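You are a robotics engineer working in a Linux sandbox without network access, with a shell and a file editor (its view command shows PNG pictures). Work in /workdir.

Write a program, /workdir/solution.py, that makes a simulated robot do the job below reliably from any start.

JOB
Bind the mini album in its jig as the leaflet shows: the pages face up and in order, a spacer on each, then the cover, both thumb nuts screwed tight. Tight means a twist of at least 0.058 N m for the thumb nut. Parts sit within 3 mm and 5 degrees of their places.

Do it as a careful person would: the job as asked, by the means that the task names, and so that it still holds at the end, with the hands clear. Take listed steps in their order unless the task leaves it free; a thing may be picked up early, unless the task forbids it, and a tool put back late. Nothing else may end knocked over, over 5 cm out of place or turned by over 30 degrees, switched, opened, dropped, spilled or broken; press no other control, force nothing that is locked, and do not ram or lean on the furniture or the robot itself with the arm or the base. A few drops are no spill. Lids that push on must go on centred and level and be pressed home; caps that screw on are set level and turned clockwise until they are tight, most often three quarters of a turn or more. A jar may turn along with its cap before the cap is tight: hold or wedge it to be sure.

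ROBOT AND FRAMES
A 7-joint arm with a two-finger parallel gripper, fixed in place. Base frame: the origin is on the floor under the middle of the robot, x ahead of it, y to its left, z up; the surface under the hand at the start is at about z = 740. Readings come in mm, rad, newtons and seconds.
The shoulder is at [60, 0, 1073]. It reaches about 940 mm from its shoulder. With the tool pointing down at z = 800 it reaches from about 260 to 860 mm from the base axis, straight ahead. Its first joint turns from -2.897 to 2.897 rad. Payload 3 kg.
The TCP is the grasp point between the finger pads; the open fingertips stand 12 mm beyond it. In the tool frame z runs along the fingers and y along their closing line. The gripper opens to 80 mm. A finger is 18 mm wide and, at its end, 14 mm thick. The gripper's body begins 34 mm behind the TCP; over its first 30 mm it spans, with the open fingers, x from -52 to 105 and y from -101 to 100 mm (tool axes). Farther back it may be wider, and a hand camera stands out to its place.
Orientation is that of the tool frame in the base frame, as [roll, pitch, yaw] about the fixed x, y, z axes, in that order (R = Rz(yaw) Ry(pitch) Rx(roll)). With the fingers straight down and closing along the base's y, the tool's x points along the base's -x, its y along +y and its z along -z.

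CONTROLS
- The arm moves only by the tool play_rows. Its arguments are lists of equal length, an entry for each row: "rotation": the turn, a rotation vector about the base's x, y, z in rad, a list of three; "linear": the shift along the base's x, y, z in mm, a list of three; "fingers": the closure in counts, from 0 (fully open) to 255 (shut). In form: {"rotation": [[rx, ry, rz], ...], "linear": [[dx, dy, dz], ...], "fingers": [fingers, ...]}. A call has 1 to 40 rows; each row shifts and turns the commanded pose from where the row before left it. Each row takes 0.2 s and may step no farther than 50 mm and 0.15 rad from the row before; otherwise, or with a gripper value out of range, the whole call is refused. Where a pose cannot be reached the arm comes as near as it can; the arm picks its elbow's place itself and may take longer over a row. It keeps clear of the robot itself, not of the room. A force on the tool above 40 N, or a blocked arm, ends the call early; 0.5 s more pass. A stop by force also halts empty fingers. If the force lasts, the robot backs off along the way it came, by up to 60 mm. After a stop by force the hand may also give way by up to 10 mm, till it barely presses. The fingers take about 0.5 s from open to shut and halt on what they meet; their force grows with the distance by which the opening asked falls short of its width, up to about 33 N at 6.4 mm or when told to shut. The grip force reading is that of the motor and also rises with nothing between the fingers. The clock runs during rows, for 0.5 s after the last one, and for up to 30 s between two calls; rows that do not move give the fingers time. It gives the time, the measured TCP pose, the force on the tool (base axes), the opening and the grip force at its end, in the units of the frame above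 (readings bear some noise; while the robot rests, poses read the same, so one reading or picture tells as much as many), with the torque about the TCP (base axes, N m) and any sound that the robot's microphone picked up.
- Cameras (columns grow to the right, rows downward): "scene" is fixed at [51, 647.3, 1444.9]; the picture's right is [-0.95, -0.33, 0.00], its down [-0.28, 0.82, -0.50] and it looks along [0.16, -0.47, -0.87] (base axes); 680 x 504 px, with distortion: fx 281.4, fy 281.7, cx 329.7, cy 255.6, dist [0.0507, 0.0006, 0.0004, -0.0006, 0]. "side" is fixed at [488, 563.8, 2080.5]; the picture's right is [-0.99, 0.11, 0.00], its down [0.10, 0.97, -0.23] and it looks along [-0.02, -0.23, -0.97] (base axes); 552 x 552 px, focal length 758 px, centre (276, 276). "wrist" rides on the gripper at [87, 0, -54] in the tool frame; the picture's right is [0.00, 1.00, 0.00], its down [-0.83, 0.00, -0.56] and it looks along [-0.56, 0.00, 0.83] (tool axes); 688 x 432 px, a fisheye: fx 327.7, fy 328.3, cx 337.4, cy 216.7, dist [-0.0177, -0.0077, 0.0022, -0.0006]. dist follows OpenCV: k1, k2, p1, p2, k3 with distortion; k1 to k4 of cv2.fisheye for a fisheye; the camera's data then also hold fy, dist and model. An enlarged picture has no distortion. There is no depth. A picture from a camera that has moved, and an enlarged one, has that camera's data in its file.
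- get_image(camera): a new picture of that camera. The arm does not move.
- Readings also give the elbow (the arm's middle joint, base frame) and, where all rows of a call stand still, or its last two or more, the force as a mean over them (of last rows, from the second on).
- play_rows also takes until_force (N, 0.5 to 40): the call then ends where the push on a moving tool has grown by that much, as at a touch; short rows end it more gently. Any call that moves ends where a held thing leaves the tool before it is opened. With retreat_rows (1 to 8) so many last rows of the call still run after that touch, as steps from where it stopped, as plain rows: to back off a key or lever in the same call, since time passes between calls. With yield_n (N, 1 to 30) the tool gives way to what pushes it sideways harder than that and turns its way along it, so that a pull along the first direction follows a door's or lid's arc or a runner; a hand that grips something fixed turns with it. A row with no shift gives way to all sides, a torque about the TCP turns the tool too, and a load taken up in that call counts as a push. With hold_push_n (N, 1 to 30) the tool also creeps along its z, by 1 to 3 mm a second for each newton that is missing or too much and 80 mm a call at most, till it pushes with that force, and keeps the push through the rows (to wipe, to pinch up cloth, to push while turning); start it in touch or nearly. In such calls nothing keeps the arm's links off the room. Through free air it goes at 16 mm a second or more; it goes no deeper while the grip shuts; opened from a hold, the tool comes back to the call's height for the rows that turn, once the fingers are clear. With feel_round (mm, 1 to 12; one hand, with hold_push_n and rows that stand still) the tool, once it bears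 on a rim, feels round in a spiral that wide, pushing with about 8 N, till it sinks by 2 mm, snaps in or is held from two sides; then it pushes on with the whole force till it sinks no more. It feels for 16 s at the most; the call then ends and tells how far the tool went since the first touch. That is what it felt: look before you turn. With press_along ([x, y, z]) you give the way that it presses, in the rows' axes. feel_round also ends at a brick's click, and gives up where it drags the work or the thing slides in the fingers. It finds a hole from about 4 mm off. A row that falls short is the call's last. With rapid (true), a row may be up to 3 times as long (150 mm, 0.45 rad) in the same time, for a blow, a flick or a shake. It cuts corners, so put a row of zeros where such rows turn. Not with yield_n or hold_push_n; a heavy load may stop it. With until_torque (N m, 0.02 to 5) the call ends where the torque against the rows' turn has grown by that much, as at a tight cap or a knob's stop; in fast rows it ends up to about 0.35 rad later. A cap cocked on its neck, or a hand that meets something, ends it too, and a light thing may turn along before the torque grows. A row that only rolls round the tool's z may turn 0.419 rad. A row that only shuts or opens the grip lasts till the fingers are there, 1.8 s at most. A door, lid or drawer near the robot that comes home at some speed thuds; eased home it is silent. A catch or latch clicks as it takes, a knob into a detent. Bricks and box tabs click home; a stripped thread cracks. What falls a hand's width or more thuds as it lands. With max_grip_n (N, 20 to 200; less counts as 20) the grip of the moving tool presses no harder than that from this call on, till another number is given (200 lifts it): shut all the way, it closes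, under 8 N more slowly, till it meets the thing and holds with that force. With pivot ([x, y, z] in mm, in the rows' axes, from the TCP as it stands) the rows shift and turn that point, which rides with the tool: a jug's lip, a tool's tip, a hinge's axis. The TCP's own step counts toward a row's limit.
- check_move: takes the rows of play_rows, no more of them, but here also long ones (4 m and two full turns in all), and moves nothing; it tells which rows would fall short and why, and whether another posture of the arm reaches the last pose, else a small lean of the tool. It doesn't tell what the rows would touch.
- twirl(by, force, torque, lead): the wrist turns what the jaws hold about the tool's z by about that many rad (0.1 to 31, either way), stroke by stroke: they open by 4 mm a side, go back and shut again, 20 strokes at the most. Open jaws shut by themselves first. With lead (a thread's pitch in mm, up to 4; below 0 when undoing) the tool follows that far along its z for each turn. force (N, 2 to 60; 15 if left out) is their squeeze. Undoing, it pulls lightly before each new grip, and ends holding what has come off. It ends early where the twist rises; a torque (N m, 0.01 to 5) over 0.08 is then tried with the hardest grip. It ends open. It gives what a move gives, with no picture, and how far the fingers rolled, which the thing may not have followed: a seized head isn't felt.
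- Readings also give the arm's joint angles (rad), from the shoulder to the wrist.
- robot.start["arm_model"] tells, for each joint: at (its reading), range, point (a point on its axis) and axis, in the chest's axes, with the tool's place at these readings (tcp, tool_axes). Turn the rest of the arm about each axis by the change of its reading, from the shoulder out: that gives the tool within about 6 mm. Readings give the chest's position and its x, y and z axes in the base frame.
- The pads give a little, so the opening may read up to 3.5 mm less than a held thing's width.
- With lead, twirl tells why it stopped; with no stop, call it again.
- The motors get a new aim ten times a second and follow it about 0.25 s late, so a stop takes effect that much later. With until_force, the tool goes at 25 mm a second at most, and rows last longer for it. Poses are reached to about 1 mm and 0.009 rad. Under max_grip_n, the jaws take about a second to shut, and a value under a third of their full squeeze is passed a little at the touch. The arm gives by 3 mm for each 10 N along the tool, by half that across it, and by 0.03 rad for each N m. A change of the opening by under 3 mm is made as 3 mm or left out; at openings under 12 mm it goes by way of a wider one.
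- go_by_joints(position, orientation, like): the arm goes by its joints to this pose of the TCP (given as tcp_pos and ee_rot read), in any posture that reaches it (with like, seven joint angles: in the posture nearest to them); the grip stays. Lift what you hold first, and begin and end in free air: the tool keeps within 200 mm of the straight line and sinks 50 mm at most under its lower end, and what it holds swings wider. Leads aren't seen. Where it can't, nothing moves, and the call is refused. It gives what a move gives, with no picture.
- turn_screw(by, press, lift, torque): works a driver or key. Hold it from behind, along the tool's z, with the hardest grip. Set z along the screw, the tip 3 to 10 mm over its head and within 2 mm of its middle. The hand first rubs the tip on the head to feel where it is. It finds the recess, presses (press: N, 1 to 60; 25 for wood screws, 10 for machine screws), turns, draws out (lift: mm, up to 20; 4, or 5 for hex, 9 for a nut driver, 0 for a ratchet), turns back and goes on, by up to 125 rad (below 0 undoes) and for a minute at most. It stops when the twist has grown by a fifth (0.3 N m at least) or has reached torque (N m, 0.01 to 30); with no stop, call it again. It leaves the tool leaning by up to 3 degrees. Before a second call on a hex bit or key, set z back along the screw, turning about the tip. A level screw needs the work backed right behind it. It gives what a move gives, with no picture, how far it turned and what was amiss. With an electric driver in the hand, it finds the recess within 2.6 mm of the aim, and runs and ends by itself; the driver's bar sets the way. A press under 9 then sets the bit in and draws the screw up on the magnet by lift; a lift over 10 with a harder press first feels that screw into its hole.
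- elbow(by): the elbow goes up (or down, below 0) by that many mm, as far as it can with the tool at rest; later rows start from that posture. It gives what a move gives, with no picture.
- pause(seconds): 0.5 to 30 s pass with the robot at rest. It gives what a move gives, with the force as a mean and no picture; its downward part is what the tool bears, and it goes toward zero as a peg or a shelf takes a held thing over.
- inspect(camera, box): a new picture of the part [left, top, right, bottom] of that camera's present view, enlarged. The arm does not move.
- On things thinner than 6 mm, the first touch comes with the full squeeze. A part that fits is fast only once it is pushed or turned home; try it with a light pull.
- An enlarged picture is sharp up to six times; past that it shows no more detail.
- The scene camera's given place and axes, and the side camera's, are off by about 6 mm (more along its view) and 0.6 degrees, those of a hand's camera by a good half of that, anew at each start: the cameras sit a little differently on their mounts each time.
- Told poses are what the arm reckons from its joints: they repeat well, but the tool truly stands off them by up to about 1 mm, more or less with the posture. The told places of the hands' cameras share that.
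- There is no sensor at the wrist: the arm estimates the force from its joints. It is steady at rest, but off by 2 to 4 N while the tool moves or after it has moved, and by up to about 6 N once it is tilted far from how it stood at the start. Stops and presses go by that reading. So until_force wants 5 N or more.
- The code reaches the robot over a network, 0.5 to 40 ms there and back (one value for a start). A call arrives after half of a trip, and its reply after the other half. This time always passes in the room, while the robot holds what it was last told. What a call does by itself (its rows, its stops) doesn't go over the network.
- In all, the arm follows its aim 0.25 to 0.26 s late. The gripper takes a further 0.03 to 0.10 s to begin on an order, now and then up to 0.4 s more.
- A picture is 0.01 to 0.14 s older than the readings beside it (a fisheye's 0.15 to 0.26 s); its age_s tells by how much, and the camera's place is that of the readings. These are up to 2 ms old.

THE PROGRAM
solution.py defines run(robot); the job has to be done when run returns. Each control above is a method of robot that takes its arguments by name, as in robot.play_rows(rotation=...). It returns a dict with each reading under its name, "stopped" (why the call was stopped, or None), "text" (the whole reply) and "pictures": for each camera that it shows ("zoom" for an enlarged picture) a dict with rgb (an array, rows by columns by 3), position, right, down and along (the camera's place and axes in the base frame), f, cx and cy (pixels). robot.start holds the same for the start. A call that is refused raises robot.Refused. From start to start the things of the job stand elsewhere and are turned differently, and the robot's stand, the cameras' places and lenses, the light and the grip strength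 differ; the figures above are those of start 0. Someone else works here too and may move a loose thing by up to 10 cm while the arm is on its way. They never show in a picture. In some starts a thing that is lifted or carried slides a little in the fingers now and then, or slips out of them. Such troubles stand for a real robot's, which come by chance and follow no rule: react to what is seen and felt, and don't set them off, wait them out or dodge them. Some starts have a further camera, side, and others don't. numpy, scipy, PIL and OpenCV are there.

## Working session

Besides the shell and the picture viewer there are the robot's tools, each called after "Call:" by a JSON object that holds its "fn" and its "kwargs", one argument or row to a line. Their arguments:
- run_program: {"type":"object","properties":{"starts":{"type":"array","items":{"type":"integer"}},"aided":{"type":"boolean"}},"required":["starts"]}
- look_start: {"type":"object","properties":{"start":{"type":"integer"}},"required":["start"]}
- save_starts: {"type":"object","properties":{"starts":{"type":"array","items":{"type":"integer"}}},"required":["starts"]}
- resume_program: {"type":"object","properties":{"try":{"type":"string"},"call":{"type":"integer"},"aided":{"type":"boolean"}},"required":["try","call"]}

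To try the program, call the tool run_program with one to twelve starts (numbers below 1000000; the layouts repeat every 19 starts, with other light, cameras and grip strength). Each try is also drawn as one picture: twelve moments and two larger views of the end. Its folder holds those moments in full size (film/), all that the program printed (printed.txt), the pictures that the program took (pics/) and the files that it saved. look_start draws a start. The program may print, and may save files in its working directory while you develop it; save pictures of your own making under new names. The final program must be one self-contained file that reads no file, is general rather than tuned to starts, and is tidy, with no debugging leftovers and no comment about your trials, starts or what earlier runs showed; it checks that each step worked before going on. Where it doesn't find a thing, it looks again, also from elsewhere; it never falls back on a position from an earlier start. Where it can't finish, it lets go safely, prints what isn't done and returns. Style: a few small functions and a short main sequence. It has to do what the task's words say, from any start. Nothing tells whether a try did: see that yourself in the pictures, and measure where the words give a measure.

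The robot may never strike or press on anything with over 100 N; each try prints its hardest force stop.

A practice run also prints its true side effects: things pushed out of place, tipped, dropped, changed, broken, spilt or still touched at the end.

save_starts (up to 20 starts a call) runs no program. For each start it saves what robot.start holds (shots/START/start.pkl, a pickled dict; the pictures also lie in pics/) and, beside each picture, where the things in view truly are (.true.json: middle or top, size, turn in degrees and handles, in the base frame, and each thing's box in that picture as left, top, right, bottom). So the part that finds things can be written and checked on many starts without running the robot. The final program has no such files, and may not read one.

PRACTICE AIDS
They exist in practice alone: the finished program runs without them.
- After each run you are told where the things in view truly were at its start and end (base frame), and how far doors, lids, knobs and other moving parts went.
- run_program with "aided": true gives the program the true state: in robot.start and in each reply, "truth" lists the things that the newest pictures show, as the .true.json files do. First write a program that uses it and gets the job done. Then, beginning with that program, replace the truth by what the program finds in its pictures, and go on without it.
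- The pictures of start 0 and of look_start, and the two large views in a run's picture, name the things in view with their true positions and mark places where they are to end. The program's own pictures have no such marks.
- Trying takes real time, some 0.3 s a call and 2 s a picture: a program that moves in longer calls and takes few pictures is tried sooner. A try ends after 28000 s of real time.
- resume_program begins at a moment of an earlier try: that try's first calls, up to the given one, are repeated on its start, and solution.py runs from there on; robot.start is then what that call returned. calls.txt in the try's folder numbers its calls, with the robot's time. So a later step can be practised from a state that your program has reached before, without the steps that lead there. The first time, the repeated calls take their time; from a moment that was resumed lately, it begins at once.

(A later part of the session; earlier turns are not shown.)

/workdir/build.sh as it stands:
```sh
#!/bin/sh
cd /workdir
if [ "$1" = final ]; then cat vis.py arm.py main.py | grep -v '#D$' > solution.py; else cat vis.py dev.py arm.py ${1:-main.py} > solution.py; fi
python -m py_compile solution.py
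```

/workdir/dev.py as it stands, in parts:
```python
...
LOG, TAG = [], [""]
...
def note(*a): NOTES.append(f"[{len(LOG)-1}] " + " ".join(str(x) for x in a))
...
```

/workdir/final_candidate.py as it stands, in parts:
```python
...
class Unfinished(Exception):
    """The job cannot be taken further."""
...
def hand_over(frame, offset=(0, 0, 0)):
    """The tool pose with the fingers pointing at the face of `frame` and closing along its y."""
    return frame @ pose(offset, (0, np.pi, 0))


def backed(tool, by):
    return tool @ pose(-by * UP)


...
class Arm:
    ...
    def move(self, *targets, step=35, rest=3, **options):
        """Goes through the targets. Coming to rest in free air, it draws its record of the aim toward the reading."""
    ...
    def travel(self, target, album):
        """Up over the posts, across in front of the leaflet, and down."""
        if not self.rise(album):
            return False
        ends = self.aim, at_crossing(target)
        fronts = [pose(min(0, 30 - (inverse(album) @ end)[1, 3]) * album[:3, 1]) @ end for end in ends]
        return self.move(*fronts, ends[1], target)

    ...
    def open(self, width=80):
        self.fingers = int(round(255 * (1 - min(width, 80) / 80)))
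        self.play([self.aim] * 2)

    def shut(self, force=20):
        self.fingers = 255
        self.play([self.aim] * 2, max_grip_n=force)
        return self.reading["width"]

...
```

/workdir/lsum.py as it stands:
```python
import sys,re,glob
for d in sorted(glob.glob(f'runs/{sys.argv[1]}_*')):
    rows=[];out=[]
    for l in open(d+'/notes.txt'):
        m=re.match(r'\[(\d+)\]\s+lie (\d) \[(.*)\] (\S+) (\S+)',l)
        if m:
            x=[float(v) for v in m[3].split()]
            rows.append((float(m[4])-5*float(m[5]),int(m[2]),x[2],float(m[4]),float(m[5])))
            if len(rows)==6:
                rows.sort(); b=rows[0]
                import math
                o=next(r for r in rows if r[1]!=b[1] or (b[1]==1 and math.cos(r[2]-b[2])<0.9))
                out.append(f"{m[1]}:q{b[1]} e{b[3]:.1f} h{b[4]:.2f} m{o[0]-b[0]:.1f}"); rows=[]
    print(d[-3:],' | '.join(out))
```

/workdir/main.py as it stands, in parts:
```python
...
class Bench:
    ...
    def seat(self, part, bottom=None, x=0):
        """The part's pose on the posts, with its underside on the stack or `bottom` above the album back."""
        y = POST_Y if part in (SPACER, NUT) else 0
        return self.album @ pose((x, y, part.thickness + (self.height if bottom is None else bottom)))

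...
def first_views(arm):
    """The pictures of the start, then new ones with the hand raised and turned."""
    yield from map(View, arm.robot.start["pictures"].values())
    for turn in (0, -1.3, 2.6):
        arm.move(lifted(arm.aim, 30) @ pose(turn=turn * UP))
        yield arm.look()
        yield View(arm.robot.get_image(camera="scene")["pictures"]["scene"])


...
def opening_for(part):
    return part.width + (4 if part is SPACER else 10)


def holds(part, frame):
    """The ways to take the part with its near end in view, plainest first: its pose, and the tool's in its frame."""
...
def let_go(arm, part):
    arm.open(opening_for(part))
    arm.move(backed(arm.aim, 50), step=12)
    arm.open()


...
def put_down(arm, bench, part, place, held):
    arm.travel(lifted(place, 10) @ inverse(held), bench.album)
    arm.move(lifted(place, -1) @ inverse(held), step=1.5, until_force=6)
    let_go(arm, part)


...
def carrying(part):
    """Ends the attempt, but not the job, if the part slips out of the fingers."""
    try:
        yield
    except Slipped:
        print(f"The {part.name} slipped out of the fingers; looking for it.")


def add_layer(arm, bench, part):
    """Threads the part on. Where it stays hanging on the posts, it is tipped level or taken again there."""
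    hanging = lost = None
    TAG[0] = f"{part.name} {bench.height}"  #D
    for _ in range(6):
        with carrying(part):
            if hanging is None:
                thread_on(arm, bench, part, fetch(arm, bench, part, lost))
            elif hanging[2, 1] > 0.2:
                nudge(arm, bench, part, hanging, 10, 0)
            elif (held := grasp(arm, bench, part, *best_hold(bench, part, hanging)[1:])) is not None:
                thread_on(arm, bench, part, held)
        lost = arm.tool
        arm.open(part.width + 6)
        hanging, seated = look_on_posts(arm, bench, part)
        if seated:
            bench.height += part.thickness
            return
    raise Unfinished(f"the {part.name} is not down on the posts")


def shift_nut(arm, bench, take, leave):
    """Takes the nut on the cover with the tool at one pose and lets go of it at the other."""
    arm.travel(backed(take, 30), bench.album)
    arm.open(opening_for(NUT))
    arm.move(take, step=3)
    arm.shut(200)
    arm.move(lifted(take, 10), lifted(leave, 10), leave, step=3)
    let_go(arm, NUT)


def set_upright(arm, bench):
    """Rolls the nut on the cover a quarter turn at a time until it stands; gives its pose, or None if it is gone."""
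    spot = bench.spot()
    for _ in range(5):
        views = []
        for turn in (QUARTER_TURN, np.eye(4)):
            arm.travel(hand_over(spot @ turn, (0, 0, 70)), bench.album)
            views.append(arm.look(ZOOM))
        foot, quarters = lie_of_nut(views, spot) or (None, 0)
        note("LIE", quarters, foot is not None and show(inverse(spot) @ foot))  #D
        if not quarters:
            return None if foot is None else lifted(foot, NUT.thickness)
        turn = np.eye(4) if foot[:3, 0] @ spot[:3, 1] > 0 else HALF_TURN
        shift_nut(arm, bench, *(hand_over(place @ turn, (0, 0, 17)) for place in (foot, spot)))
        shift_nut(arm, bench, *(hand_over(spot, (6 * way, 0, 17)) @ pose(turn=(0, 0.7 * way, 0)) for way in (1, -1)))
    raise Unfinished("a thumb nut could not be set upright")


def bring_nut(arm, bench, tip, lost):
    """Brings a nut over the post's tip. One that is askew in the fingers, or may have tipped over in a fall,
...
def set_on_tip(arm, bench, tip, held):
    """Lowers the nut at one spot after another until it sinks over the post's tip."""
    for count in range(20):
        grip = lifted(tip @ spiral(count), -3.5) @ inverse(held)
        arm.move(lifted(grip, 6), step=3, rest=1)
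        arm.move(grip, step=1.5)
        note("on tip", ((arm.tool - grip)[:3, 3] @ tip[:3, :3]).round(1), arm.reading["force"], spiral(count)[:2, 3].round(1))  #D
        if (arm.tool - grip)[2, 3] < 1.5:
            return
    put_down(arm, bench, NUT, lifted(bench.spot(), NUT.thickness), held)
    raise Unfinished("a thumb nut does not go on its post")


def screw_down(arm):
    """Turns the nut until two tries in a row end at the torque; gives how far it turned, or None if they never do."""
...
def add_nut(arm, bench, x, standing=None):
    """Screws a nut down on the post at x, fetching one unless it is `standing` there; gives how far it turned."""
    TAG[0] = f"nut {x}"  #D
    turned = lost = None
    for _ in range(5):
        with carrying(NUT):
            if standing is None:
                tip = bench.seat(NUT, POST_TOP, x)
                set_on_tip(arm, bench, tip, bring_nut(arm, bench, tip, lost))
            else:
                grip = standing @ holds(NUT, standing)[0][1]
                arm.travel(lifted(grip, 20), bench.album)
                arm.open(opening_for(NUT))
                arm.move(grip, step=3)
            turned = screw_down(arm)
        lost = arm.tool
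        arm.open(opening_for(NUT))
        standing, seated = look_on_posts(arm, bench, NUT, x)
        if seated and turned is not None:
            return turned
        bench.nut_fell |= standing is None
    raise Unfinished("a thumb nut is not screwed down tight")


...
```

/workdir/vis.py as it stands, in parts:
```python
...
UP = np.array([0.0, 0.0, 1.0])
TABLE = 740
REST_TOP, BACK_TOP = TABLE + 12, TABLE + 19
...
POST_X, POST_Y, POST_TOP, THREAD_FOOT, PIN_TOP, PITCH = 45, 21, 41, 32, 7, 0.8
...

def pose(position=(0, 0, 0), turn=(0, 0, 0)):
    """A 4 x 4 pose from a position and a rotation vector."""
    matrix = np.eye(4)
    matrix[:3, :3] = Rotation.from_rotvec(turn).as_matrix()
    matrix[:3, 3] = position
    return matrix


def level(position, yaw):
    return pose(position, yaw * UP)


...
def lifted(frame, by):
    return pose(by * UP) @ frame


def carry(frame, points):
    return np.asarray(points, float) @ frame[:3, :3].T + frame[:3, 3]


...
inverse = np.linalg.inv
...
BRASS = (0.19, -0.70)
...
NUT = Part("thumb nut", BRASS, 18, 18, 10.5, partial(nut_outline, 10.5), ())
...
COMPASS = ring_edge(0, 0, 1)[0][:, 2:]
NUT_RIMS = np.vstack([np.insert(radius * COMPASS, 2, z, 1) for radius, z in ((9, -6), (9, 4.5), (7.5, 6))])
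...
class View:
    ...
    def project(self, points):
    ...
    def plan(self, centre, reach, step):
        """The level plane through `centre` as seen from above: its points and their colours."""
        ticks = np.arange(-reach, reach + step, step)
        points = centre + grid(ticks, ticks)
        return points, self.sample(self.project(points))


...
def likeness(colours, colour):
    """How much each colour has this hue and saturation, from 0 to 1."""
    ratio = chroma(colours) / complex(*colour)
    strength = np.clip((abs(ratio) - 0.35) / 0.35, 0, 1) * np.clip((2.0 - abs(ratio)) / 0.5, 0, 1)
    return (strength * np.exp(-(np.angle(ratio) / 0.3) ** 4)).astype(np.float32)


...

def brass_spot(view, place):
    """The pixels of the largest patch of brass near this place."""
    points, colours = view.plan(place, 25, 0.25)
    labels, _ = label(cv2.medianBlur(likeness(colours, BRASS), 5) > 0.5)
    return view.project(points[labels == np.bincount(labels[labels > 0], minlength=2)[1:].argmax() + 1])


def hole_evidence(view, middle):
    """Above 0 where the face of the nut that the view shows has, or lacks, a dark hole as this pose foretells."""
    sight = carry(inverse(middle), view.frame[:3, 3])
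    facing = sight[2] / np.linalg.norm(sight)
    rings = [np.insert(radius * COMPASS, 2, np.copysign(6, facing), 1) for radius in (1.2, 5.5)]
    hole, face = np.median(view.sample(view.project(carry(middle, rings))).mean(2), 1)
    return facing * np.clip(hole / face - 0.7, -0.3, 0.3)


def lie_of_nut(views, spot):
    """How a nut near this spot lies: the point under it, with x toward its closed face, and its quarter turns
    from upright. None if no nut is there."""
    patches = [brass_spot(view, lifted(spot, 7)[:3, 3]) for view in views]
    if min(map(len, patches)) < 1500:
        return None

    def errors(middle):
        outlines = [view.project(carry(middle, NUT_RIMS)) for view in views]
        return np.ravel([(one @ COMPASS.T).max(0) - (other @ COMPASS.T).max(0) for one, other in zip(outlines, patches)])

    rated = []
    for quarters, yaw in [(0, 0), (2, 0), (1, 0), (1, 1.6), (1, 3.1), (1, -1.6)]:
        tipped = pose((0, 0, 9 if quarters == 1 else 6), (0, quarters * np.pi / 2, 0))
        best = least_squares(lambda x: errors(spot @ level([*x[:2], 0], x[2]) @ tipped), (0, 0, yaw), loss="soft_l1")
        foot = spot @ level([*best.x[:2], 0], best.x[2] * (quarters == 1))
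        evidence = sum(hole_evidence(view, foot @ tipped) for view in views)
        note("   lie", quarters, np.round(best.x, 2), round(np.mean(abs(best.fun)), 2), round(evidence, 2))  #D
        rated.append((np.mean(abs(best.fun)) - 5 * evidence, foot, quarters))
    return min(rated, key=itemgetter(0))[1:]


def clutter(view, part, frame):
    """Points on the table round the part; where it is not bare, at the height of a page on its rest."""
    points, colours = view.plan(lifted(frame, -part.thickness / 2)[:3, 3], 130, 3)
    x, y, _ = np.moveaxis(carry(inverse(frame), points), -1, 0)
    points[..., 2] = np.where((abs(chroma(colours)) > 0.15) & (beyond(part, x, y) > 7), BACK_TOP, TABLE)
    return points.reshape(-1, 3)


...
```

```bash
cd /workdir; python - <<'EOF'
s=open('vis.py').read()
a=s.index('def brass_spot'); b=s.index('def hole_evidence')
s=s[:a]+'''def brass_patch(view, place):
    """The pixels of the largest patch of brass near this place."""
    points, colours = view.plan(place, 25, 0.25)
    labels, _ = label(cv2.medianBlur(likeness(colours, BRASS), 5) > 0.5)
    return view.project(points[labels == np.bincount(labels[labels > 0], minlength=2)[1:].argmax() + 1])


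def extents(pixels):
    return (pixels @ COMPASS.T).max(0)


'''+s[b:]
a=s.index('def lie_of_nut'); b=s.index('def clutter')
s=s[:a]+'''def lie_of_nut(views, spot):
    """How a nut near this spot lies: the pose under it, with x toward its closed face if it is on its side,
    and its quarter turns from upright. The pose is None if no nut is there."""
    patches = [brass_patch(view, lifted(spot, 7)[:3, 3]) for view in views]
    if min(map(len, patches)) < 1500:
        return None, 0
    seen, rated = np.ravel([extents(patch) + 1 for patch in patches]), []

    def errors(x, tipped):
        rims = carry(spot @ level([*x[:2], 0], x[2]) @ tipped, NUT_RIMS)
        return np.ravel([extents(view.project(rims)) for view in views]) - seen

    for quarters, yaw in [(0, 0), (2, 0), (1, 0), (1, 1.6), (1, 3.1), (1, -1.6)]:
        tipped = pose((0, 0, 9 if quarters == 1 else 6), (0, quarters * np.pi / 2, 0))
        best = least_squares(errors, (0, 0, yaw), loss="soft_l1", args=(tipped,))
        foot = spot @ level([*best.x[:2], 0], best.x[2] * (quarters == 1))
        evidence = sum(hole_evidence(view, foot @ tipped) for view in views)
        note("   lie", quarters, np.round(best.x, 2), round(np.mean(abs(best.fun)), 2), round(evidence, 2))  #D
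        rated.append((np.mean(abs(best.fun)) - 3 * evidence, foot, quarters))
    return min(rated, key=itemgetter(0))[1:]


'''+s[b:]
open('vis.py','w').write(s)

s=open('main.py').read()
s=s.replace('''    arm.open(opening_for(NUT))
    arm.move(take, step=3)
    arm.shut(200)
    arm.move(lifted(take, 10), lifted(leave, 10), leave, step=3)
    let_go(arm, NUT)
''','''    arm.open(2 * NUT.width)
    if arm.move(take, step=3, until_force=8):
        arm.shut(200)
        arm.move(lifted(take, 10), lifted(leave, 10), leave, step=3)
    let_go(arm, NUT)
''')
s=s.replace('''    spot = bench.spot()
    for _ in range(5):
        views = []''','''    spot = bench.spot()
    for _ in range(7):
        views = []''')
s=s.replace("lie_of_nut(views, spot) or (None, 0)","lie_of_nut(views, spot)")
s=s.replace('''    """Lowers the nut at one spot after another until it sinks over the post's tip."""''','''    """Lowers the nut at one spot after another until it sinks over the post's tip; else leaves it on the cover."""''')
s=s.replace('''        if (arm.tool - grip)[2, 3] < 1.5:
            return
    put_down(arm, bench, NUT, lifted(bench.spot(), NUT.thickness), held)
    raise Unfinished("a thumb nut does not go on its post")
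''','''        if (arm.tool - grip)[2, 3] < 1.5:
            return True
    put_down(arm, bench, NUT, lifted(bench.spot(), NUT.thickness), held)
    return False
''')
old=s[s.index("    turned = lost = None\n"):s.index("        lost = arm.tool\n        arm.open(opening_for(NUT))")]
new='''    tip, turned, lost = bench.seat(NUT, POST_TOP, x), None, None
    for _ in range(8):
        with carrying(NUT):
            if standing is not None:
                grip = standing @ holds(NUT, standing)[0][1]
                arm.travel(lifted(grip, 20), bench.album)
                arm.open(opening_for(NUT))
                arm.move(grip, step=3)
            if standing is not None or set_on_tip(arm, bench, tip, bring_nut(arm, bench, tip, lost)):
                turned = screw_down(arm)
'''
s=s.replace(old,new)
open('main.py','w').write(s)
EOF
sed -i 's/-5\*float/-3*float/' lsum.py
cat > stage.py <<'EOF'


# practice only: tips each nut over on purpose and leaves or drops it somewhere
import random
RNG, STAGED = random.Random(), set()
_fetch, _survey = fetch, survey

def survey(arm):
    RNG.seed(int(sum(arm.robot.start["pictures"]["wrist"]["position"]) * 1000) + SEED)
    return _survey(arm)

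def fetch(arm, bench, part, lost):
    held = _fetch(arm, bench, part, lost)
    if part is not NUT or TAG[0] in STAGED:
        return held
    STAGED.add(TAG[0])
    spot, origin = bench.spot(), arm.tool @ held
    LOG[-1]["spot"] = spot
    put_down(arm, bench, NUT, lifted(spot, NUT.thickness), held)
    quarters, mode = RNG.choice((1, 1, 2)), RNG.choice(("cover", "table", "table", "drop", "drop"))
    for _ in range(quarters):
        shift_nut(arm, bench, *(hand_over(spot, (6 * way, 0, 17)) @ pose(turn=(0, 0.7 * way, 0)) for way in (1, -1)))
    tool = hand_over(spot, (0, 0, 17))
    arm.travel(backed(tool, 30), bench.album); arm.open(40); arm.move(tool, step=3); arm.shut(200)
    held = inverse(tool) @ lifted(spot, NUT.thickness)
    turn = pose(turn=RNG.uniform(0.2, 2.9) * UP)
    if mode == "cover":
        put_down(arm, bench, NUT, lifted(spot, NUT.thickness) @ turn, held)
    else:
        place = bench.album @ pose((RNG.choice((-1, 1)) * RNG.uniform(120, 140), RNG.uniform(-130, -10), TABLE - BACK_TOP + NUT.thickness)) @ turn
        if mode == "table":
            put_down(arm, bench, NUT, place, held)
        else:
            arm.travel(lifted(place, 78) @ inverse(held) @ pose(turn=(RNG.uniform(-0.3, 0.3), RNG.uniform(0, 0.4), 0)), bench.album)
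            arm.open(28)
    note("STAGED", quarters, mode)
    raise Slipped
EOF
(cat main.py stage.py; echo "SEED = 0") > main_stage.py; ./build.sh main_stage.py; sed -n '/^def shift_nut/,/^def even_up/p' main.py | grep -v '#D$'
```

```text
def shift_nut(arm, bench, take, leave):
    """Takes the nut on the cover with the tool at one pose and lets go of it at the other."""
    arm.travel(backed(take, 30), bench.album)
    arm.open(2 * NUT.width)
    if arm.move(take, step=3, until_force=8):
        arm.shut(200)
        arm.move(lifted(take, 10), lifted(leave, 10), leave, step=3)
    let_go(arm, NUT)


def set_upright(arm, bench):
    """Rolls the nut on the cover a quarter turn at a time until it stands; gives its pose, or None if it is gone."""
    spot = bench.spot()
    for _ in range(7):
        views = []
        for turn in (QUARTER_TURN, np.eye(4)):
            arm.travel(hand_over(spot @ turn, (0, 0, 70)), bench.album)
            views.append(arm.look(ZOOM))
        foot, quarters = lie_of_nut(views, spot)
        if not quarters:
            return None if foot is None else lifted(foot, NUT.thickness)
        turn = np.eye(4) if foot[:3, 0] @ spot[:3, 1] > 0 else HALF_TURN
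        shift_nut(arm, bench, *(hand_over(place @ turn, (0, 0, 17)) for place in (foot, spot)))
        shift_nut(arm, bench, *(hand_over(spot, (6 * way, 0, 17)) @ pose(turn=(0, 0.7 * way, 0)) for way in (1, -1)))
    raise Unfinished("a thumb nut could not be set upright")


def bring_nut(arm, bench, tip, lost):
    """Brings a nut over the post's tip. One that is askew in the fingers, or may have tipped over in a fall,
    is set upright on the cover and taken again."""
    standing = None
    for _ in range(5):
        held = None if standing is None else grasp(arm, bench, NUT, *holds(NUT, standing)[0])
        upright = held is not None or not bench.nut_fell
        held = fetch(arm, bench, NUT, lost) if held is None else held
        if upright and tilt_of(held) < 0.1 and arm.reading["width"] > NUT.width - 4:
            arm.travel(lifted(tip, 6) @ inverse(held), bench.album)
            seen = in_hand(arm, NUT, held)
            if np.linalg.norm((seen - held)[:3, 3]) < 2:
                return held
            held = seen
        put_down(arm, bench, NUT, lifted(bench.spot(), NUT.thickness), held)
        standing = set_upright(arm, bench)
        bench.nut_fell |= standing is None
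    raise Unfinished("a thumb nut could not be taken straight")


def set_on_tip(arm, bench, tip, held):
    """Lowers the nut at one spot after another until it sinks over the post's tip; else leaves it on the cover."""
    for count in range(20):
        grip = lifted(tip @ spiral(count), -3.5) @ inverse(held)
        arm.move(lifted(grip, 6), step=3, rest=1)
        arm.move(grip, step=1.5)
        if (arm.tool - grip)[2, 3] < 1.5:
            return True
    put_down(arm, bench, NUT, lifted(bench.spot(), NUT.thickness), held)
    return False


def screw_down(arm):
    """Turns the nut until two tries in a row end at the torque; gives how far it turned, or None if they never do."""
    arm.shut(200)
    stops = turned = 0
    for torque in 5 * [TIGHT] + 2 * [TIGHT_ENOUGH]:
        stops = stops + 1 if arm.twirl(2 if stops else 20, torque) else 0
        turned += arm.reading["fingers rolled"]
        if stops == 2:
            return turned
    return None


def add_nut(arm, bench, x, standing=None):
    """Screws a nut down on the post at x, fetching one unless it is `standing` there; gives how far it turned."""
    tip, turned, lost = bench.seat(NUT, POST_TOP, x), None, None
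    for _ in range(8):
        with carrying(NUT):
            if standing is not None:
                grip = standing @ holds(NUT, standing)[0][1]
                arm.travel(lifted(grip, 20), bench.album)
                arm.open(opening_for(NUT))
                arm.move(grip, step=3)
            if standing is not None or set_on_tip(arm, bench, tip, bring_nut(arm, bench, tip, lost)):
                turned = screw_down(arm)
        lost = arm.tool
        arm.open(opening_for(NUT))
        standing, seated = look_on_posts(arm, bench, NUT, x)
        if seated and turned is not None:
            return turned
        bench.nut_fell |= standing is None
    raise Unfinished("a thumb nut is not screwed down tight")


def even_up(arm, bench):
```

Call:
{"fn": "run_program", "kwargs": {
  "starts": [209,210,211,213,214,215,216,217],
  "aided": true
}}

```text
start 209: the program ran to its end; ended at 1209 s after 501 calls; force stops 0; side effects: none; picture: runs/051_start209/film.png
truly, at the start (base frame, mm): heart page middle [331.0, 414.0, 755.0], turned -29.0 degrees; spacer strip middle [408.0, 176.0, 754.0], turned -37.0 degrees; star page middle [570.0, 105.0, 755.0], turned -64.0 degrees; spacer strip middle [428.0, 204.0, 754.0], turned -37.0 degrees; leaf page middle [285.0, 337.0, 755.0], turned -32.0 degrees; spacer strip middle [449.0, 231.0, 754.0], turned -37.0 degrees; butterfly page middle [726.0, 193.0, 755.0], turned -58.0 degrees; spacer strip middle [469.0, 258.0, 754.0], turned -37.0 degrees; flower page middle [377.0, 491.0, 755.0], turned -33.0 degrees; spacer strip middle [489.0, 285.0, 754.0], turned -37.0 degrees; album cover middle [648.0, 149.0, 753.0], turned -60.0 degrees; thumb nut middle [436.0, 554.0, 746.0], turned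 18.0 degrees; thumb nut middle [597.0, 430.0, 746.0], turned 108.0 degrees; spacer rest middle [449.0, 231.0, 746.0], turned -37.0 degrees; page rest middle [648.0, 149.0, 746.0], turned -61.0 degrees; album back middle [559.0, 329.0, 778.0], turned -45.0 degrees
truly, at the end (base frame, mm): heart page middle [560.0, 329.0, 762.0], turned -45.0 degrees; spacer strip middle [575.0, 344.0, 786.0], turned -45.0 degrees; star page middle [560.0, 329.0, 768.0], turned -45.0 degrees; spacer strip middle [574.0, 344.0, 775.0], turned -45.0 degrees; leaf page middle [560.0, 329.0, 774.0], turned -45.0 degrees; spacer strip middle [575.0, 343.0, 769.0], turned -45.0 degrees; butterfly page middle [560.0, 329.0, 780.0], turned -45.0 degrees; spacer strip middle [574.0, 344.0, 763.0], turned -45.0 degrees; flower page middle [560.0, 329.0, 785.0], turned -45.0 degrees; spacer strip middle [575.0, 344.0, 781.0], turned -45.0 degrees; album cover middle [560.0, 329.0, 790.0], turned -45.0 degrees; thumb nut middle [606.0, 312.0, 797.0], turned 88.0 degrees; thumb nut middle [543.0, 376.0, 797.0], turned 108.0 degrees; album back middle [560.0, 329.0, 778.0], turned -45.0 degrees; spacer rest middle [449.0, 231.0, 746.0], turned -37.0 degrees; page rest middle [331.0, 414.0, 746.0], turned -31.0 degrees
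The thumb nut slipped out of the fingers; looking for it.
The thumb nut slipped out of the fingers; looking for it.

start 210: the program ran to its end; ended at 1441 s after 598 calls; force stops 0; side effects: none; picture: runs/051_start210/film.png
truly, at the start (base frame, mm): heart page middle [358.0, 368.0, 755.0], turned -47.0 degrees; spacer strip middle [434.0, 168.0, 754.0], turned -43.0 degrees; star page middle [607.0, 46.0, 755.0], turned -50.0 degrees; spacer strip middle [457.0, 193.0, 754.0], turned -43.0 degrees; leaf page middle [290.0, 309.0, 755.0], turned -50.0 degrees; spacer strip middle [480.0, 218.0, 754.0], turned -43.0 degrees; butterfly page middle [739.0, 168.0, 755.0], turned -44.0 degrees; spacer strip middle [504.0, 243.0, 754.0], turned -43.0 degrees; flower page middle [425.0, 428.0, 755.0], turned -51.0 degrees; spacer strip middle [527.0, 268.0, 754.0], turned -43.0 degrees; album cover middle [673.0, 107.0, 753.0], turned -46.0 degrees; thumb nut middle [482.0, 518.0, 746.0], turned -86.0 degrees; thumb nut middle [589.0, 406.0, 746.0], turned -87.0 degrees; spacer rest middle [480.0, 218.0, 746.0], turned -43.0 degrees; page rest middle [673.0, 107.0, 746.0], turned -47.0 degrees; album back middle [595.0, 293.0, 778.0], turned -45.0 degrees
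truly, at the end (base frame, mm): heart page middle [595.0, 293.0, 762.0], turned -45.0 degrees; spacer strip middle [610.0, 308.0, 775.0], turned -45.0 degrees; star page middle [595.0, 293.0, 768.0], turned -45.0 degrees; spacer strip middle [610.0, 308.0, 781.0], turned -45.0 degrees; leaf page middle [595.0, 293.0, 774.0], turned -45.0 degrees; spacer strip middle [610.0, 308.0, 769.0], turned -45.0 degrees; butterfly page middle [595.0, 293.0, 780.0], turned -45.0 degrees; spacer strip middle [610.0, 308.0, 763.0], turned -45.0 degrees; flower page middle [595.0, 294.0, 785.0], turned -45.0 degrees; spacer strip middle [610.0, 308.0, 786.0], turned -45.0 degrees; album cover middle [595.0, 293.0, 790.0], turned -45.0 degrees; thumb nut middle [578.0, 340.0, 797.0], turned -159.0 degrees; thumb nut middle [641.0, 276.0, 797.0], turned -77.0 degrees; album back middle [595.0, 293.0, 778.0], turned -45.0 degrees; spacer rest middle [480.0, 218.0, 746.0], turned -43.0 degrees; page rest middle [673.0, 107.0, 746.0], turned -48.0 degrees
The thumb nut slipped out of the fingers; looking for it.
The thumb nut slipped out of the fingers; looking for it.

start 211: the program ran to its end; ended at 991 s after 452 calls; force stops 0; side effects: none; picture: runs/051_start211/film.png
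truly, at the start (base frame, mm): heart page middle [262.0, 381.0, 755.0], turned -42.0 degrees; spacer strip middle [362.0, 169.0, 754.0], turned -41.0 degrees; star page middle [532.0, 13.0, 755.0], turned -54.0 degrees; spacer strip middle [384.0, 194.0, 754.0], turned -41.0 degrees; leaf page middle [199.0, 316.0, 755.0], turned -45.0 degrees; spacer strip middle [407.0, 220.0, 754.0], turned -41.0 degrees; butterfly page middle [672.0, 125.0, 755.0], turned -48.0 degrees; spacer strip middle [429.0, 245.0, 754.0], turned -41.0 degrees; flower page middle [324.0, 445.0, 755.0], turned -46.0 degrees; spacer strip middle [451.0, 271.0, 754.0], turned -41.0 degrees; album cover middle [602.0, 69.0, 753.0], turned -50.0 degrees; thumb nut middle [648.0, 286.0, 746.0], turned 63.0 degrees; thumb nut middle [497.0, 160.0, 746.0], turned 32.0 degrees; page rest middle [262.0, 381.0, 746.0], turned -44.0 degrees; album back middle [524.0, 293.0, 778.0], turned -45.0 degrees; spacer rest middle [407.0, 220.0, 746.0], turned -41.0 degrees
truly, at the end (base frame, mm): heart page middle [524.0, 293.0, 762.0], turned -46.0 degrees; spacer strip middle [539.0, 308.0, 781.0], turned -46.0 degrees; star page middle [524.0, 293.0, 768.0], turned -46.0 degrees; spacer strip middle [539.0, 308.0, 775.0], turned -45.0 degrees; leaf page middle [524.0, 293.0, 774.0], turned -46.0 degrees; spacer strip middle [539.0, 308.0, 769.0], turned -45.0 degrees; butterfly page middle [524.0, 293.0, 780.0], turned -45.0 degrees; spacer strip middle [539.0, 308.0, 763.0], turned -46.0 degrees; flower page middle [524.0, 293.0, 786.0], turned -46.0 degrees; spacer strip middle [539.0, 308.0, 787.0], turned -46.0 degrees; album cover middle [524.0, 293.0, 790.0], turned -45.0 degrees; thumb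 nut middle [507.0, 340.0, 797.0], turned -59.0 degrees; thumb nut middle [416.0, 311.0, 746.0], turned 26.0 degrees; album back middle [524.0, 293.0, 778.0], turned -45.0 degrees; page rest middle [602.0, 69.0, 746.0], turned -51.0 degrees; spacer rest middle [409.0, 221.0, 746.0], turned -41.0 degrees
The thumb nut slipped out of the fingers; looking for it.
Stopped: no thumb nut could be found and taken. Not done: thumb nut, last tightening of both nuts

start 213: the program ran to its end; ended at 1366 s after 554 calls; force stops 0; side effects: none; picture: runs/051_start213/film.png
truly, at the start (base frame, mm): heart page middle [333.0, 427.0, 755.0], turned -39.0 degrees; spacer strip middle [375.0, 146.0, 754.0], turned -26.0 degrees; star page middle [584.0, 44.0, 755.0], turned -57.0 degrees; spacer strip middle [390.0, 177.0, 754.0], turned -26.0 degrees; leaf page middle [275.0, 359.0, 755.0], turned -42.0 degrees; spacer strip middle [405.0, 207.0, 754.0], turned -26.0 degrees; butterfly page middle [729.0, 151.0, 755.0], turned -51.0 degrees; spacer strip middle [420.0, 238.0, 754.0], turned -26.0 degrees; flower page middle [392.0, 495.0, 755.0], turned -43.0 degrees; spacer strip middle [435.0, 268.0, 754.0], turned -26.0 degrees; album cover middle [656.0, 98.0, 753.0], turned -53.0 degrees; thumb nut middle [656.0, 275.0, 746.0], turned -68.0 degrees; thumb nut middle [500.0, 120.0, 746.0], turned 55.0 degrees; spacer rest middle [405.0, 207.0, 746.0], turned -26.0 degrees; album back middle [524.0, 293.0, 778.0], turned -45.0 degrees; page rest middle [656.0, 98.0, 746.0], turned -54.0 degrees
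truly, at the end (base frame, mm): heart page middle [524.0, 293.0, 762.0], turned -45.0 degrees; spacer strip middle [539.0, 308.0, 786.0], turned -45.0 degrees; star page middle [524.0, 293.0, 768.0], turned -45.0 degrees; spacer strip middle [539.0, 308.0, 781.0], turned -45.0 degrees; leaf page middle [524.0, 293.0, 774.0], turned -45.0 degrees; spacer strip middle [539.0, 308.0, 775.0], turned -45.0 degrees; butterfly page middle [524.0, 293.0, 780.0], turned -45.0 degrees; spacer strip middle [539.0, 308.0, 763.0], turned -45.0 degrees; flower page middle [524.0, 293.0, 785.0], turned -45.0 degrees; spacer strip middle [539.0, 308.0, 769.0], turned -45.0 degrees; album cover middle [524.0, 293.0, 790.0], turned -45.0 degrees; thumb nut middle [507.0, 340.0, 797.0], turned 59.0 degrees; thumb nut middle [571.0, 276.0, 797.0], turned -34.0 degrees; album back middle [524.0, 293.0, 778.0], turned -45.0 degrees; spacer rest middle [405.0, 207.0, 746.0], turned -26.0 degrees; page rest middle [656.0, 98.0, 746.0], turned -54.0 degrees
The star page slipped out of the fingers; looking for it.
The spacer strip slipped out of the fingers; looking for it.
The spacer strip slipped out of the fingers; looking for it.
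The thumb nut slipped out of the fingers; looking for it.
The thumb nut slipped out of the fingers; looking for it.

start 214: the program ran to its end; ended at 1458 s after 610 calls; force stops 0; side effects: none; picture: runs/051_start214/film.png
truly, at the start (base frame, mm): heart page middle [218.0, 456.0, 755.0], turned -44.0 degrees; spacer strip middle [319.0, 201.0, 754.0], turned -32.0 degrees; star page middle [496.0, 78.0, 755.0], turned -43.0 degrees; spacer strip middle [337.0, 230.0, 754.0], turned -32.0 degrees; leaf page middle [154.0, 393.0, 755.0], turned -47.0 degrees; spacer strip middle [355.0, 259.0, 754.0], turned -32.0 degrees; butterfly page middle [612.0, 216.0, 755.0], turned -37.0 degrees; spacer strip middle [373.0, 287.0, 754.0], turned -32.0 degrees; flower page middle [283.0, 519.0, 755.0], turned -48.0 degrees; spacer strip middle [392.0, 316.0, 754.0], turned -32.0 degrees; album cover middle [554.0, 147.0, 753.0], turned -39.0 degrees; thumb nut middle [455.0, 451.0, 746.0], turned -90.0 degrees; thumb nut middle [540.0, 373.0, 746.0], turned -166.0 degrees; page rest middle [554.0, 147.0, 746.0], turned -40.0 degrees; spacer rest middle [355.0, 259.0, 746.0], turned -32.0 degrees; album back middle [453.0, 364.0, 778.0], turned -45.0 degrees
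truly, at the end (base frame, mm): heart page middle [454.0, 364.0, 762.0], turned -45.0 degrees; spacer strip middle [469.0, 378.0, 786.0], turned -45.0 degrees; star page middle [454.0, 364.0, 768.0], turned -45.0 degrees; spacer strip middle [469.0, 379.0, 775.0], turned -45.0 degrees; leaf page middle [454.0, 364.0, 774.0], turned -45.0 degrees; spacer strip middle [469.0, 379.0, 769.0], turned -45.0 degrees; butterfly page middle [454.0, 364.0, 780.0], turned -45.0 degrees; spacer strip middle [469.0, 379.0, 763.0], turned -45.0 degrees; flower page middle [454.0, 364.0, 785.0], turned -45.0 degrees; spacer strip middle [469.0, 379.0, 781.0], turned -45.0 degrees; album cover middle [454.0, 364.0, 790.0], turned -45.0 degrees; thumb nut middle [500.0, 347.0, 797.0], turned -76.0 degrees; thumb nut middle [437.0, 411.0, 797.0], turned 177.0 degrees; album back middle [453.0, 364.0, 778.0], turned -45.0 degrees; spacer rest middle [355.0, 259.0, 746.0], turned -32.0 degrees; page rest middle [218.0, 456.0, 746.0], turned -46.0 degrees
The thumb nut slipped out of the fingers; looking for it.
The thumb nut slipped out of the fingers; looking for it.

start 215: the program ran to its end; ended at 1209 s after 494 calls; force stops 0; side effects: none; picture: runs/051_start215/film.png
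truly, at the start (base frame, mm): heart page middle [397.0, -218.0, 755.0], turned -128.0 degrees; spacer strip middle [136.0, -322.0, 754.0], turned -145.0 degrees; star page middle [16.0, -493.0, 755.0], turned -143.0 degrees; spacer strip middle [155.0, -350.0, 754.0], turned -145.0 degrees; leaf page middle [329.0, -160.0, 755.0], turned -131.0 degrees; spacer strip middle [175.0, -378.0, 754.0], turned -145.0 degrees; butterfly page middle [131.0, -632.0, 755.0], turned -137.0 degrees; spacer strip middle [194.0, -406.0, 754.0], turned -145.0 degrees; flower page middle [466.0, -276.0, 755.0], turned -132.0 degrees; spacer strip middle [214.0, -433.0, 754.0], turned -145.0 degrees; album cover middle [73.0, -562.0, 753.0], turned -139.0 degrees; thumb nut middle [296.0, -292.0, 746.0], turned -112.0 degrees; thumb nut middle [218.0, -669.0, 746.0], turned -121.0 degrees; page rest middle [397.0, -218.0, 746.0], turned -130.0 degrees; album back middle [293.0, -453.0, 778.0], turned -135.0 degrees; spacer rest middle [175.0, -378.0, 746.0], turned -145.0 degrees
truly, at the end (base frame, mm): heart page middle [293.0, -454.0, 762.0], turned -135.0 degrees; spacer strip middle [308.0, -468.0, 781.0], turned -135.0 degrees; star page middle [293.0, -453.0, 768.0], turned -135.0 degrees; spacer strip middle [308.0, -468.0, 775.0], turned -135.0 degrees; leaf page middle [293.0, -453.0, 774.0], turned -135.0 degrees; spacer strip middle [308.0, -468.0, 769.0], turned -135.0 degrees; butterfly page middle [293.0, -453.0, 780.0], turned -135.0 degrees; spacer strip middle [308.0, -468.0, 763.0], turned -135.0 degrees; flower page middle [293.0, -453.0, 785.0], turned -135.0 degrees; spacer strip middle [308.0, -468.0, 786.0], turned -135.0 degrees; album cover middle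 [293.0, -454.0, 790.0], turned -135.0 degrees; thumb nut middle [276.0, -500.0, 797.0], turned -131.0 degrees; thumb nut middle [340.0, -436.0, 797.0], turned 164.0 degrees; album back middle [293.0, -453.0, 778.0], turned -135.0 degrees; spacer rest middle [175.0, -378.0, 746.0], turned -145.0 degrees; page rest middle [71.0, -564.0, 746.0], turned -140.0 degrees
The thumb nut slipped out of the fingers; looking for it.
The thumb nut slipped out of the fingers; looking for it.

start 216: the program ran to its end; ended at 1292 s after 520 calls; force stops 0; side effects: none; picture: runs/051_start216/film.png
truly, at the start (base frame, mm): heart page middle [223.0, 452.0, 755.0], turned -40.0 degrees; spacer strip middle [306.0, 208.0, 754.0], turned -28.0 degrees; star page middle [464.0, 85.0, 755.0], turned -48.0 degrees; spacer strip middle [322.0, 238.0, 754.0], turned -28.0 degrees; leaf page middle [164.0, 385.0, 755.0], turned -43.0 degrees; spacer strip middle [338.0, 268.0, 754.0], turned -28.0 degrees; butterfly page middle [592.0, 211.0, 755.0], turned -42.0 degrees; spacer strip middle [354.0, 298.0, 754.0], turned -28.0 degrees; flower page middle [283.0, 519.0, 755.0], turned -44.0 degrees; spacer strip middle [370.0, 328.0, 754.0], turned -28.0 degrees; album cover middle [528.0, 148.0, 753.0], turned -44.0 degrees; thumb nut middle [500.0, 436.0, 746.0], turned 55.0 degrees; thumb nut middle [642.0, 118.0, 746.0], turned 124.0 degrees; page rest middle [223.0, 452.0, 746.0], turned -42.0 degrees; spacer rest middle [338.0, 268.0, 746.0], turned -28.0 degrees; album back middle [453.0, 364.0, 778.0], turned -45.0 degrees
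truly, at the end (base frame, mm): heart page middle [454.0, 364.0, 762.0], turned -46.0 degrees; spacer strip middle [468.0, 379.0, 786.0], turned -45.0 degrees; star page middle [453.0, 364.0, 768.0], turned -46.0 degrees; spacer strip middle [468.0, 378.0, 781.0], turned -45.0 degrees; leaf page middle [454.0, 364.0, 774.0], turned -45.0 degrees; spacer strip middle [468.0, 379.0, 769.0], turned -46.0 degrees; butterfly page middle [454.0, 364.0, 780.0], turned -45.0 degrees; spacer strip middle [468.0, 379.0, 763.0], turned -46.0 degrees; flower page middle [454.0, 364.0, 785.0], turned -45.0 degrees; spacer strip middle [468.0, 378.0, 775.0], turned -46.0 degrees; album cover middle [453.0, 364.0, 790.0], turned -45.0 degrees; thumb nut middle [437.0, 411.0, 797.0], turned 20.0 degrees; thumb nut middle [500.0, 347.0, 797.0], turned -129.0 degrees; album back middle [453.0, 364.0, 778.0], turned -45.0 degrees; spacer rest middle [338.0, 268.0, 746.0], turned -28.0 degrees; page rest middle [223.0, 452.0, 746.0], turned -42.0 degrees
The star page slipped out of the fingers; looking for it.
The flower page slipped out of the fingers; looking for it.
The thumb nut slipped out of the fingers; looking for it.
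The thumb nut slipped out of the fingers; looking for it.

start 217: the program ran to its end; ended at 1341 s after 551 calls; force stops 0; side effects: none; picture: runs/051_start217/film.png
truly, at the start (base frame, mm): heart page middle [441.0, 444.0, 755.0], turned -35.0 degrees; spacer strip middle [502.0, 153.0, 754.0], turned -23.0 degrees; star page middle [636.0, 36.0, 755.0], turned -56.0 degrees; spacer strip middle [515.0, 185.0, 754.0], turned -23.0 degrees; leaf page middle [388.0, 372.0, 755.0], turned -38.0 degrees; spacer strip middle [528.0, 216.0, 754.0], turned -23.0 degrees; butterfly page middle [779.0, 146.0, 755.0], turned -50.0 degrees; spacer strip middle [542.0, 247.0, 754.0], turned -23.0 degrees; flower page middle [495.0, 516.0, 755.0], turned -39.0 degrees; spacer strip middle [555.0, 279.0, 754.0], turned -23.0 degrees; album cover middle [708.0, 91.0, 753.0], turned -52.0 degrees; thumb nut middle [739.0, 359.0, 746.0], turned -83.0 degrees; thumb nut middle [824.0, 221.0, 746.0], turned -60.0 degrees
truly, at the end (base frame, mm): heart page middle [630.0, 328.0, 762.0], turned -45.0 degrees; spacer strip middle [645.0, 343.0, 786.0], turned -45.0 degrees; star page middle [630.0, 328.0, 768.0], turned -45.0 degrees; spacer strip middle [645.0, 343.0, 781.0], turned -45.0 degrees; leaf page middle [630.0, 328.0, 774.0], turned -45.0 degrees; spacer strip middle [645.0, 343.0, 775.0], turned -45.0 degrees; butterfly page middle [630.0, 328.0, 780.0], turned -45.0 degrees; spacer strip middle [645.0, 343.0, 763.0], turned -45.0 degrees; flower page middle [630.0, 328.0, 785.0], turned -45.0 degrees; spacer strip middle [645.0, 343.0, 769.0], turned -45.0 degrees; album cover middle [630.0, 329.0, 790.0], turned -45.0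 degrees; thumb nut middle [613.0, 375.0, 797.0], turned -61.0 degrees; thumb nut middle [677.0, 312.0, 797.0], turned 21.0 degrees; album back middle [630.0, 328.0, 778.0], turned -45.0 degrees; spacer rest middle [528.0, 216.0, 746.0], turned -23.0 degrees; page rest middle [708.0, 91.0, 746.0], turned -53.0 degrees
The star page slipped out of the fingers; looking for it.
The leaf page slipped out of the fingers; looking for it.
The thumb nut slipped out of the fingers; looking for it.
The thumb nut slipped out of the fingers; looking for it.
```

```bash
cd /workdir; python lsum.py 051; for s in 209 210 213 214 215 216 217; do echo -n "$s: "; sed -n '/PLACED album cover/,$p' runs/051_start$s/notes.txt | grep "STAGED\|LIE\|FAILED\|STOP ,\|close thumb\|40 N" | sed -e 's/close thumb nut \([0-9.]*\).*/c\1/' -e 's/LIE \(.\).*/L\1/' -e 's/^\[[0-9]*\] //' -e 's/STOP , appr.*row [0-9]*: \(.\{25\}\).*/<\1>/' | tr '\n' ' '; echo; done; sed -n '/STAGED/,$p' runs/051_start211/notes.txt | tail -42 | cut -c1-150 | grep -v "twirl\|   lie"
```

```text
209 97:q1 e0.9 h0.22 m1.5 | 99:q0 e0.6 h0.48 m4.3 | 116:q1 e1.1 h0.26 m1.2 | 118:q0 e0.6 h0.47 m3.5
210 100:q1 e8.3 h0.23 m1.1 | 102:q0 e3.3 h0.36 m0.6 | 113:q1 e0.9 h0.24 m1.1 | 115:q0 e0.9 h0.48 m4.3 | 125:q0 e0.5 h0.47 m4.1
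211 93:q0 e0.6 h0.48 m4.4
213 105:q2 e0.7 h0.49 m3.3 | 107:q1 e0.9 h0.19 m1.8 | 109:q0 e1.1 h0.48 m4.4 | 119:q1 e0.7 h0.23 m1.1 | 121:q0 e0.4 h0.48 m4.3
214 105:q0 e2.0 h0.48 m4.4 | 115:q0 e3.1 h0.37 m0.4 | 122:q1 e1.9 h0.18 m0.1 | 124:q0 e1.6 h0.48 m4.4
215 102:q0 e0.8 h0.48 m4.4 | 114:q1 e1.6 h0.21 m1.3 | 116:q0 e0.7 h0.48 m4.4
216 105:q1 e1.0 h0.25 m1.9 | 107:q0 e0.7 h0.48 m4.4 | 117:q1 e0.9 h0.13 m1.1 | 119:q0 e0.4 h0.48 m4.3
217 107:q1 e0.9 h0.18 m1.5 | 109:q0 e0.7 h0.49 m4.4 | 124:q1 e1.0 h0.15 m1.3 | 126:q0 e0.3 h0.49 m4.3
209: c0.92 STAGED 1 cover c0.48 L1 L0 c0.83 c0.94 STAGED 1 cover c0.27 c0.19 c0.37 L1 L0 c0.83 
210: c0.94 STAGED 1 cover c0.29 c0.27 c0.19 c0.94 L1 L0 c0.69 c0.17 c0.17 c0.33 L1 L0 c0.9 c0.96 STAGED 2 drop c0.42 L0 c0.92 
213: c0.94 STAGED 1 drop c0.96 L2 L1 L0 c0.85 c0.94 STAGED 1 drop c0.33 L1 L0 c0.88 
214: c0.58 STAGED 1 drop c0.92 GRASP FAILED 27.3 c0.25 c0.71 GRASP FAILED 27.6 c0.54 GRASP FAILED 27.9 c0.94 GRASP FAILED 27.9 c1.0 GRASP FAILED 27.6 c0.56 L0 c0.56 c0.52 STAGED 1 table c0.33 L0 c0.33 c0.4 L1 L0 c0.65 
215: c0.98 STAGED 1 drop c0.96 L0 c0.9 c0.94 STAGED 1 drop c0.46 L1 L0 c0.88 
216: c0.96 STAGED 1 drop c0.12 c0.25 c0.25 c0.37 L1 L0 c0.9 c1.0 STAGED 1 table c0.88 L1 L0 c0.9 
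217: c0.9 STAGED 1 table c0.27 c0.27 c0.35 L1 L0 c0.88 c1.0 STAGED 1 table c0.27 c0.23 c0.5 L1 L0 c0.88 
[100]   seen 0.78 0.73 True [-89.04 -64.59  -8.35] ypr [44.87  0.02  0.  ]
[100] hold 0.39 [-89.04 -64.59  -8.35] ypr [89.87  0.01  0.01] lean 0.0 0.0 1.0 [ 9.6 14.6 13.1 35.6 73.1]
[101] close thumb nut 0.88 [416.27 311.61 750.31] ypr [45. -0. -0.]
[101] STOP stopped in row 22: the force on the tool changed by as much as was asked; the commanded po [416.1, 312.3, 764.7] [0.5, -0.9, 1.0] 27.6 845.
[101] at grip [-0.2  0.7  7.9] [0.5, -0.9, 1.0]
[101] GRASP FAILED 27.6
[102]   seen 0.86 0.6 True [-88.61 -64.11  -8.34] ypr [44.87  0.02  0.  ]
[102] hold 1.0 [-88.61 -64.11  -8.34] ypr [-120.13   -0.02   -0.01] lean 0.0 0.0 1.0 [ 3.5 18.7 39.7  4.1 73.1]
[103] close thumb nut 0.81 [416.36 311.27 750.39] ypr [-165.    0.   -0.]
[103] STOP stopped in row 21: the force on the tool changed by as much as was asked; the commanded po [416.3, 310.7, 764.6] [-1.4, -0.8, 0.9] 28.3 864
[103] at grip [-0.1 -0.6  7.7] [-1.4, -0.8, 0.9]
[103] GRASP FAILED 28.3
[104]   seen 0.74 0.81 True [-88.51 -63.23  -8.35] ypr [44.87  0.02  0.  ]
[104] hold 0.18 [-88.51 -63.23  -8.35] ypr [-90.13  -0.01  -0.01] lean 0.0 0.0 1.0 [ 8.2 13.3 34.3 11.3 73.1]
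[105] close thumb nut 0.75 [416.57 310.99 750.35] ypr [-135.    0.    0.]
[105] STOP stopped in row 22: the force on the tool changed by as much as was asked; the commanded po [416.6, 310.6, 764.4] [-0.8, -0.4, 2.3] 27.6 889
[105] at grip [ 0.  -0.4  7.6] [-0.8, -0.4, 2.3]
[105] GRASP FAILED 27.6
[108]   seen 0.46 0.67 True [-90.18 -65.    -8.31] ypr [44.87  0.02  0.  ]
[108] hold 1.39 [-90.18 -65.    -8.31] ypr [74.87  0.01  0.01] lean 0.4 0.0 1.0 [  7.4  29.4  31.5  50.4 103.5]
[109] close thumb nut 1.0 [416.51 312.05 750.5 ] ypr [30. -0.  0.]
[109] STOP stopped in row 21: the force on the tool changed by as much as was asked; the commanded po [413.4, 310.7, 766.7] [-0.6, 0.3, -0.1] 28.3 915
[109] at grip [-3.1 -1.3  9.7] [-0.6, 0.3, -0.1]
[109] GRASP FAILED 28.3
[110]   seen 0.77 0.69 True [-89.52 -64.27  -8.35] ypr [44.87  0.02  0.  ]
[110] hold 1.12 [-89.52 -64.27  -8.35] ypr [-105.13   -0.01   -0.01] lean 0.4 0.0 1.0 [  6.6  28.6  49.6  34.1 103.1]
[111] close thumb nut 0.6 [415.95 311.17 750.46] ypr [-150.    0.    0.]
[111] STOP stopped in row 21: the force on the tool changed by as much as was asked; the commanded po [412.6, 308.6, 766.9] [-0.2, 0.8, 0.3] 27.8 936.
[111] at grip [-3.4 -2.6  9.9] [-0.2, 0.8, 0.3]
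[111] GRASP FAILED 27.8
[112]   seen 0.87 0.69 True [-88.28 -63.55  -8.34] ypr [44.87  0.02  0.  ]
[112] hold 2.66 [-88.28 -63.55  -8.34] ypr [29.87  0.02 -0.  ] lean 0.0 0.0 1.0 [-4.6 12.1 13.1 33.1 73.1]
[113] close thumb nut 0.88 [417.02 311.4  750.34] ypr [-15.  -0.   0.]
[113] STOP stopped in row 19: the force on the tool changed by as much as was asked; the commanded po [417.3, 311.5, 771.0] [-1.4, -0.7, 4.9] 28.1 957
[113] at grip [ 0.3  0.1 14.2] [-1.4, -0.7, 4.9]
[113] GRASP FAILED 28.1
[114]   seen 0.76 0.9 True [-88.98 -63.07  -8.35] ypr [44.87  0.02  0.  ]
[114] hold 1.61 [-88.98 -63.07  -8.35] ypr [-150.13   -0.02    0.  ] lean 0.0 0.0 1.0 [-3.8 12.4 33.4 12.1 73.1]
[115] close thumb nut 0.88 [416.19 311.42 750.37] ypr [165.   0.   0.]
[115] STOP stopped in row 20: the force on the tool changed by as much as was asked; the commanded po [415.9, 312.1, 771.1] [-0.3, -1.2, 1.6] 27.6 977
[115] at grip [-0.3  0.7 14.2] [-0.3, -1.2, 1.6]
[115] GRASP FAILED 27.6
```

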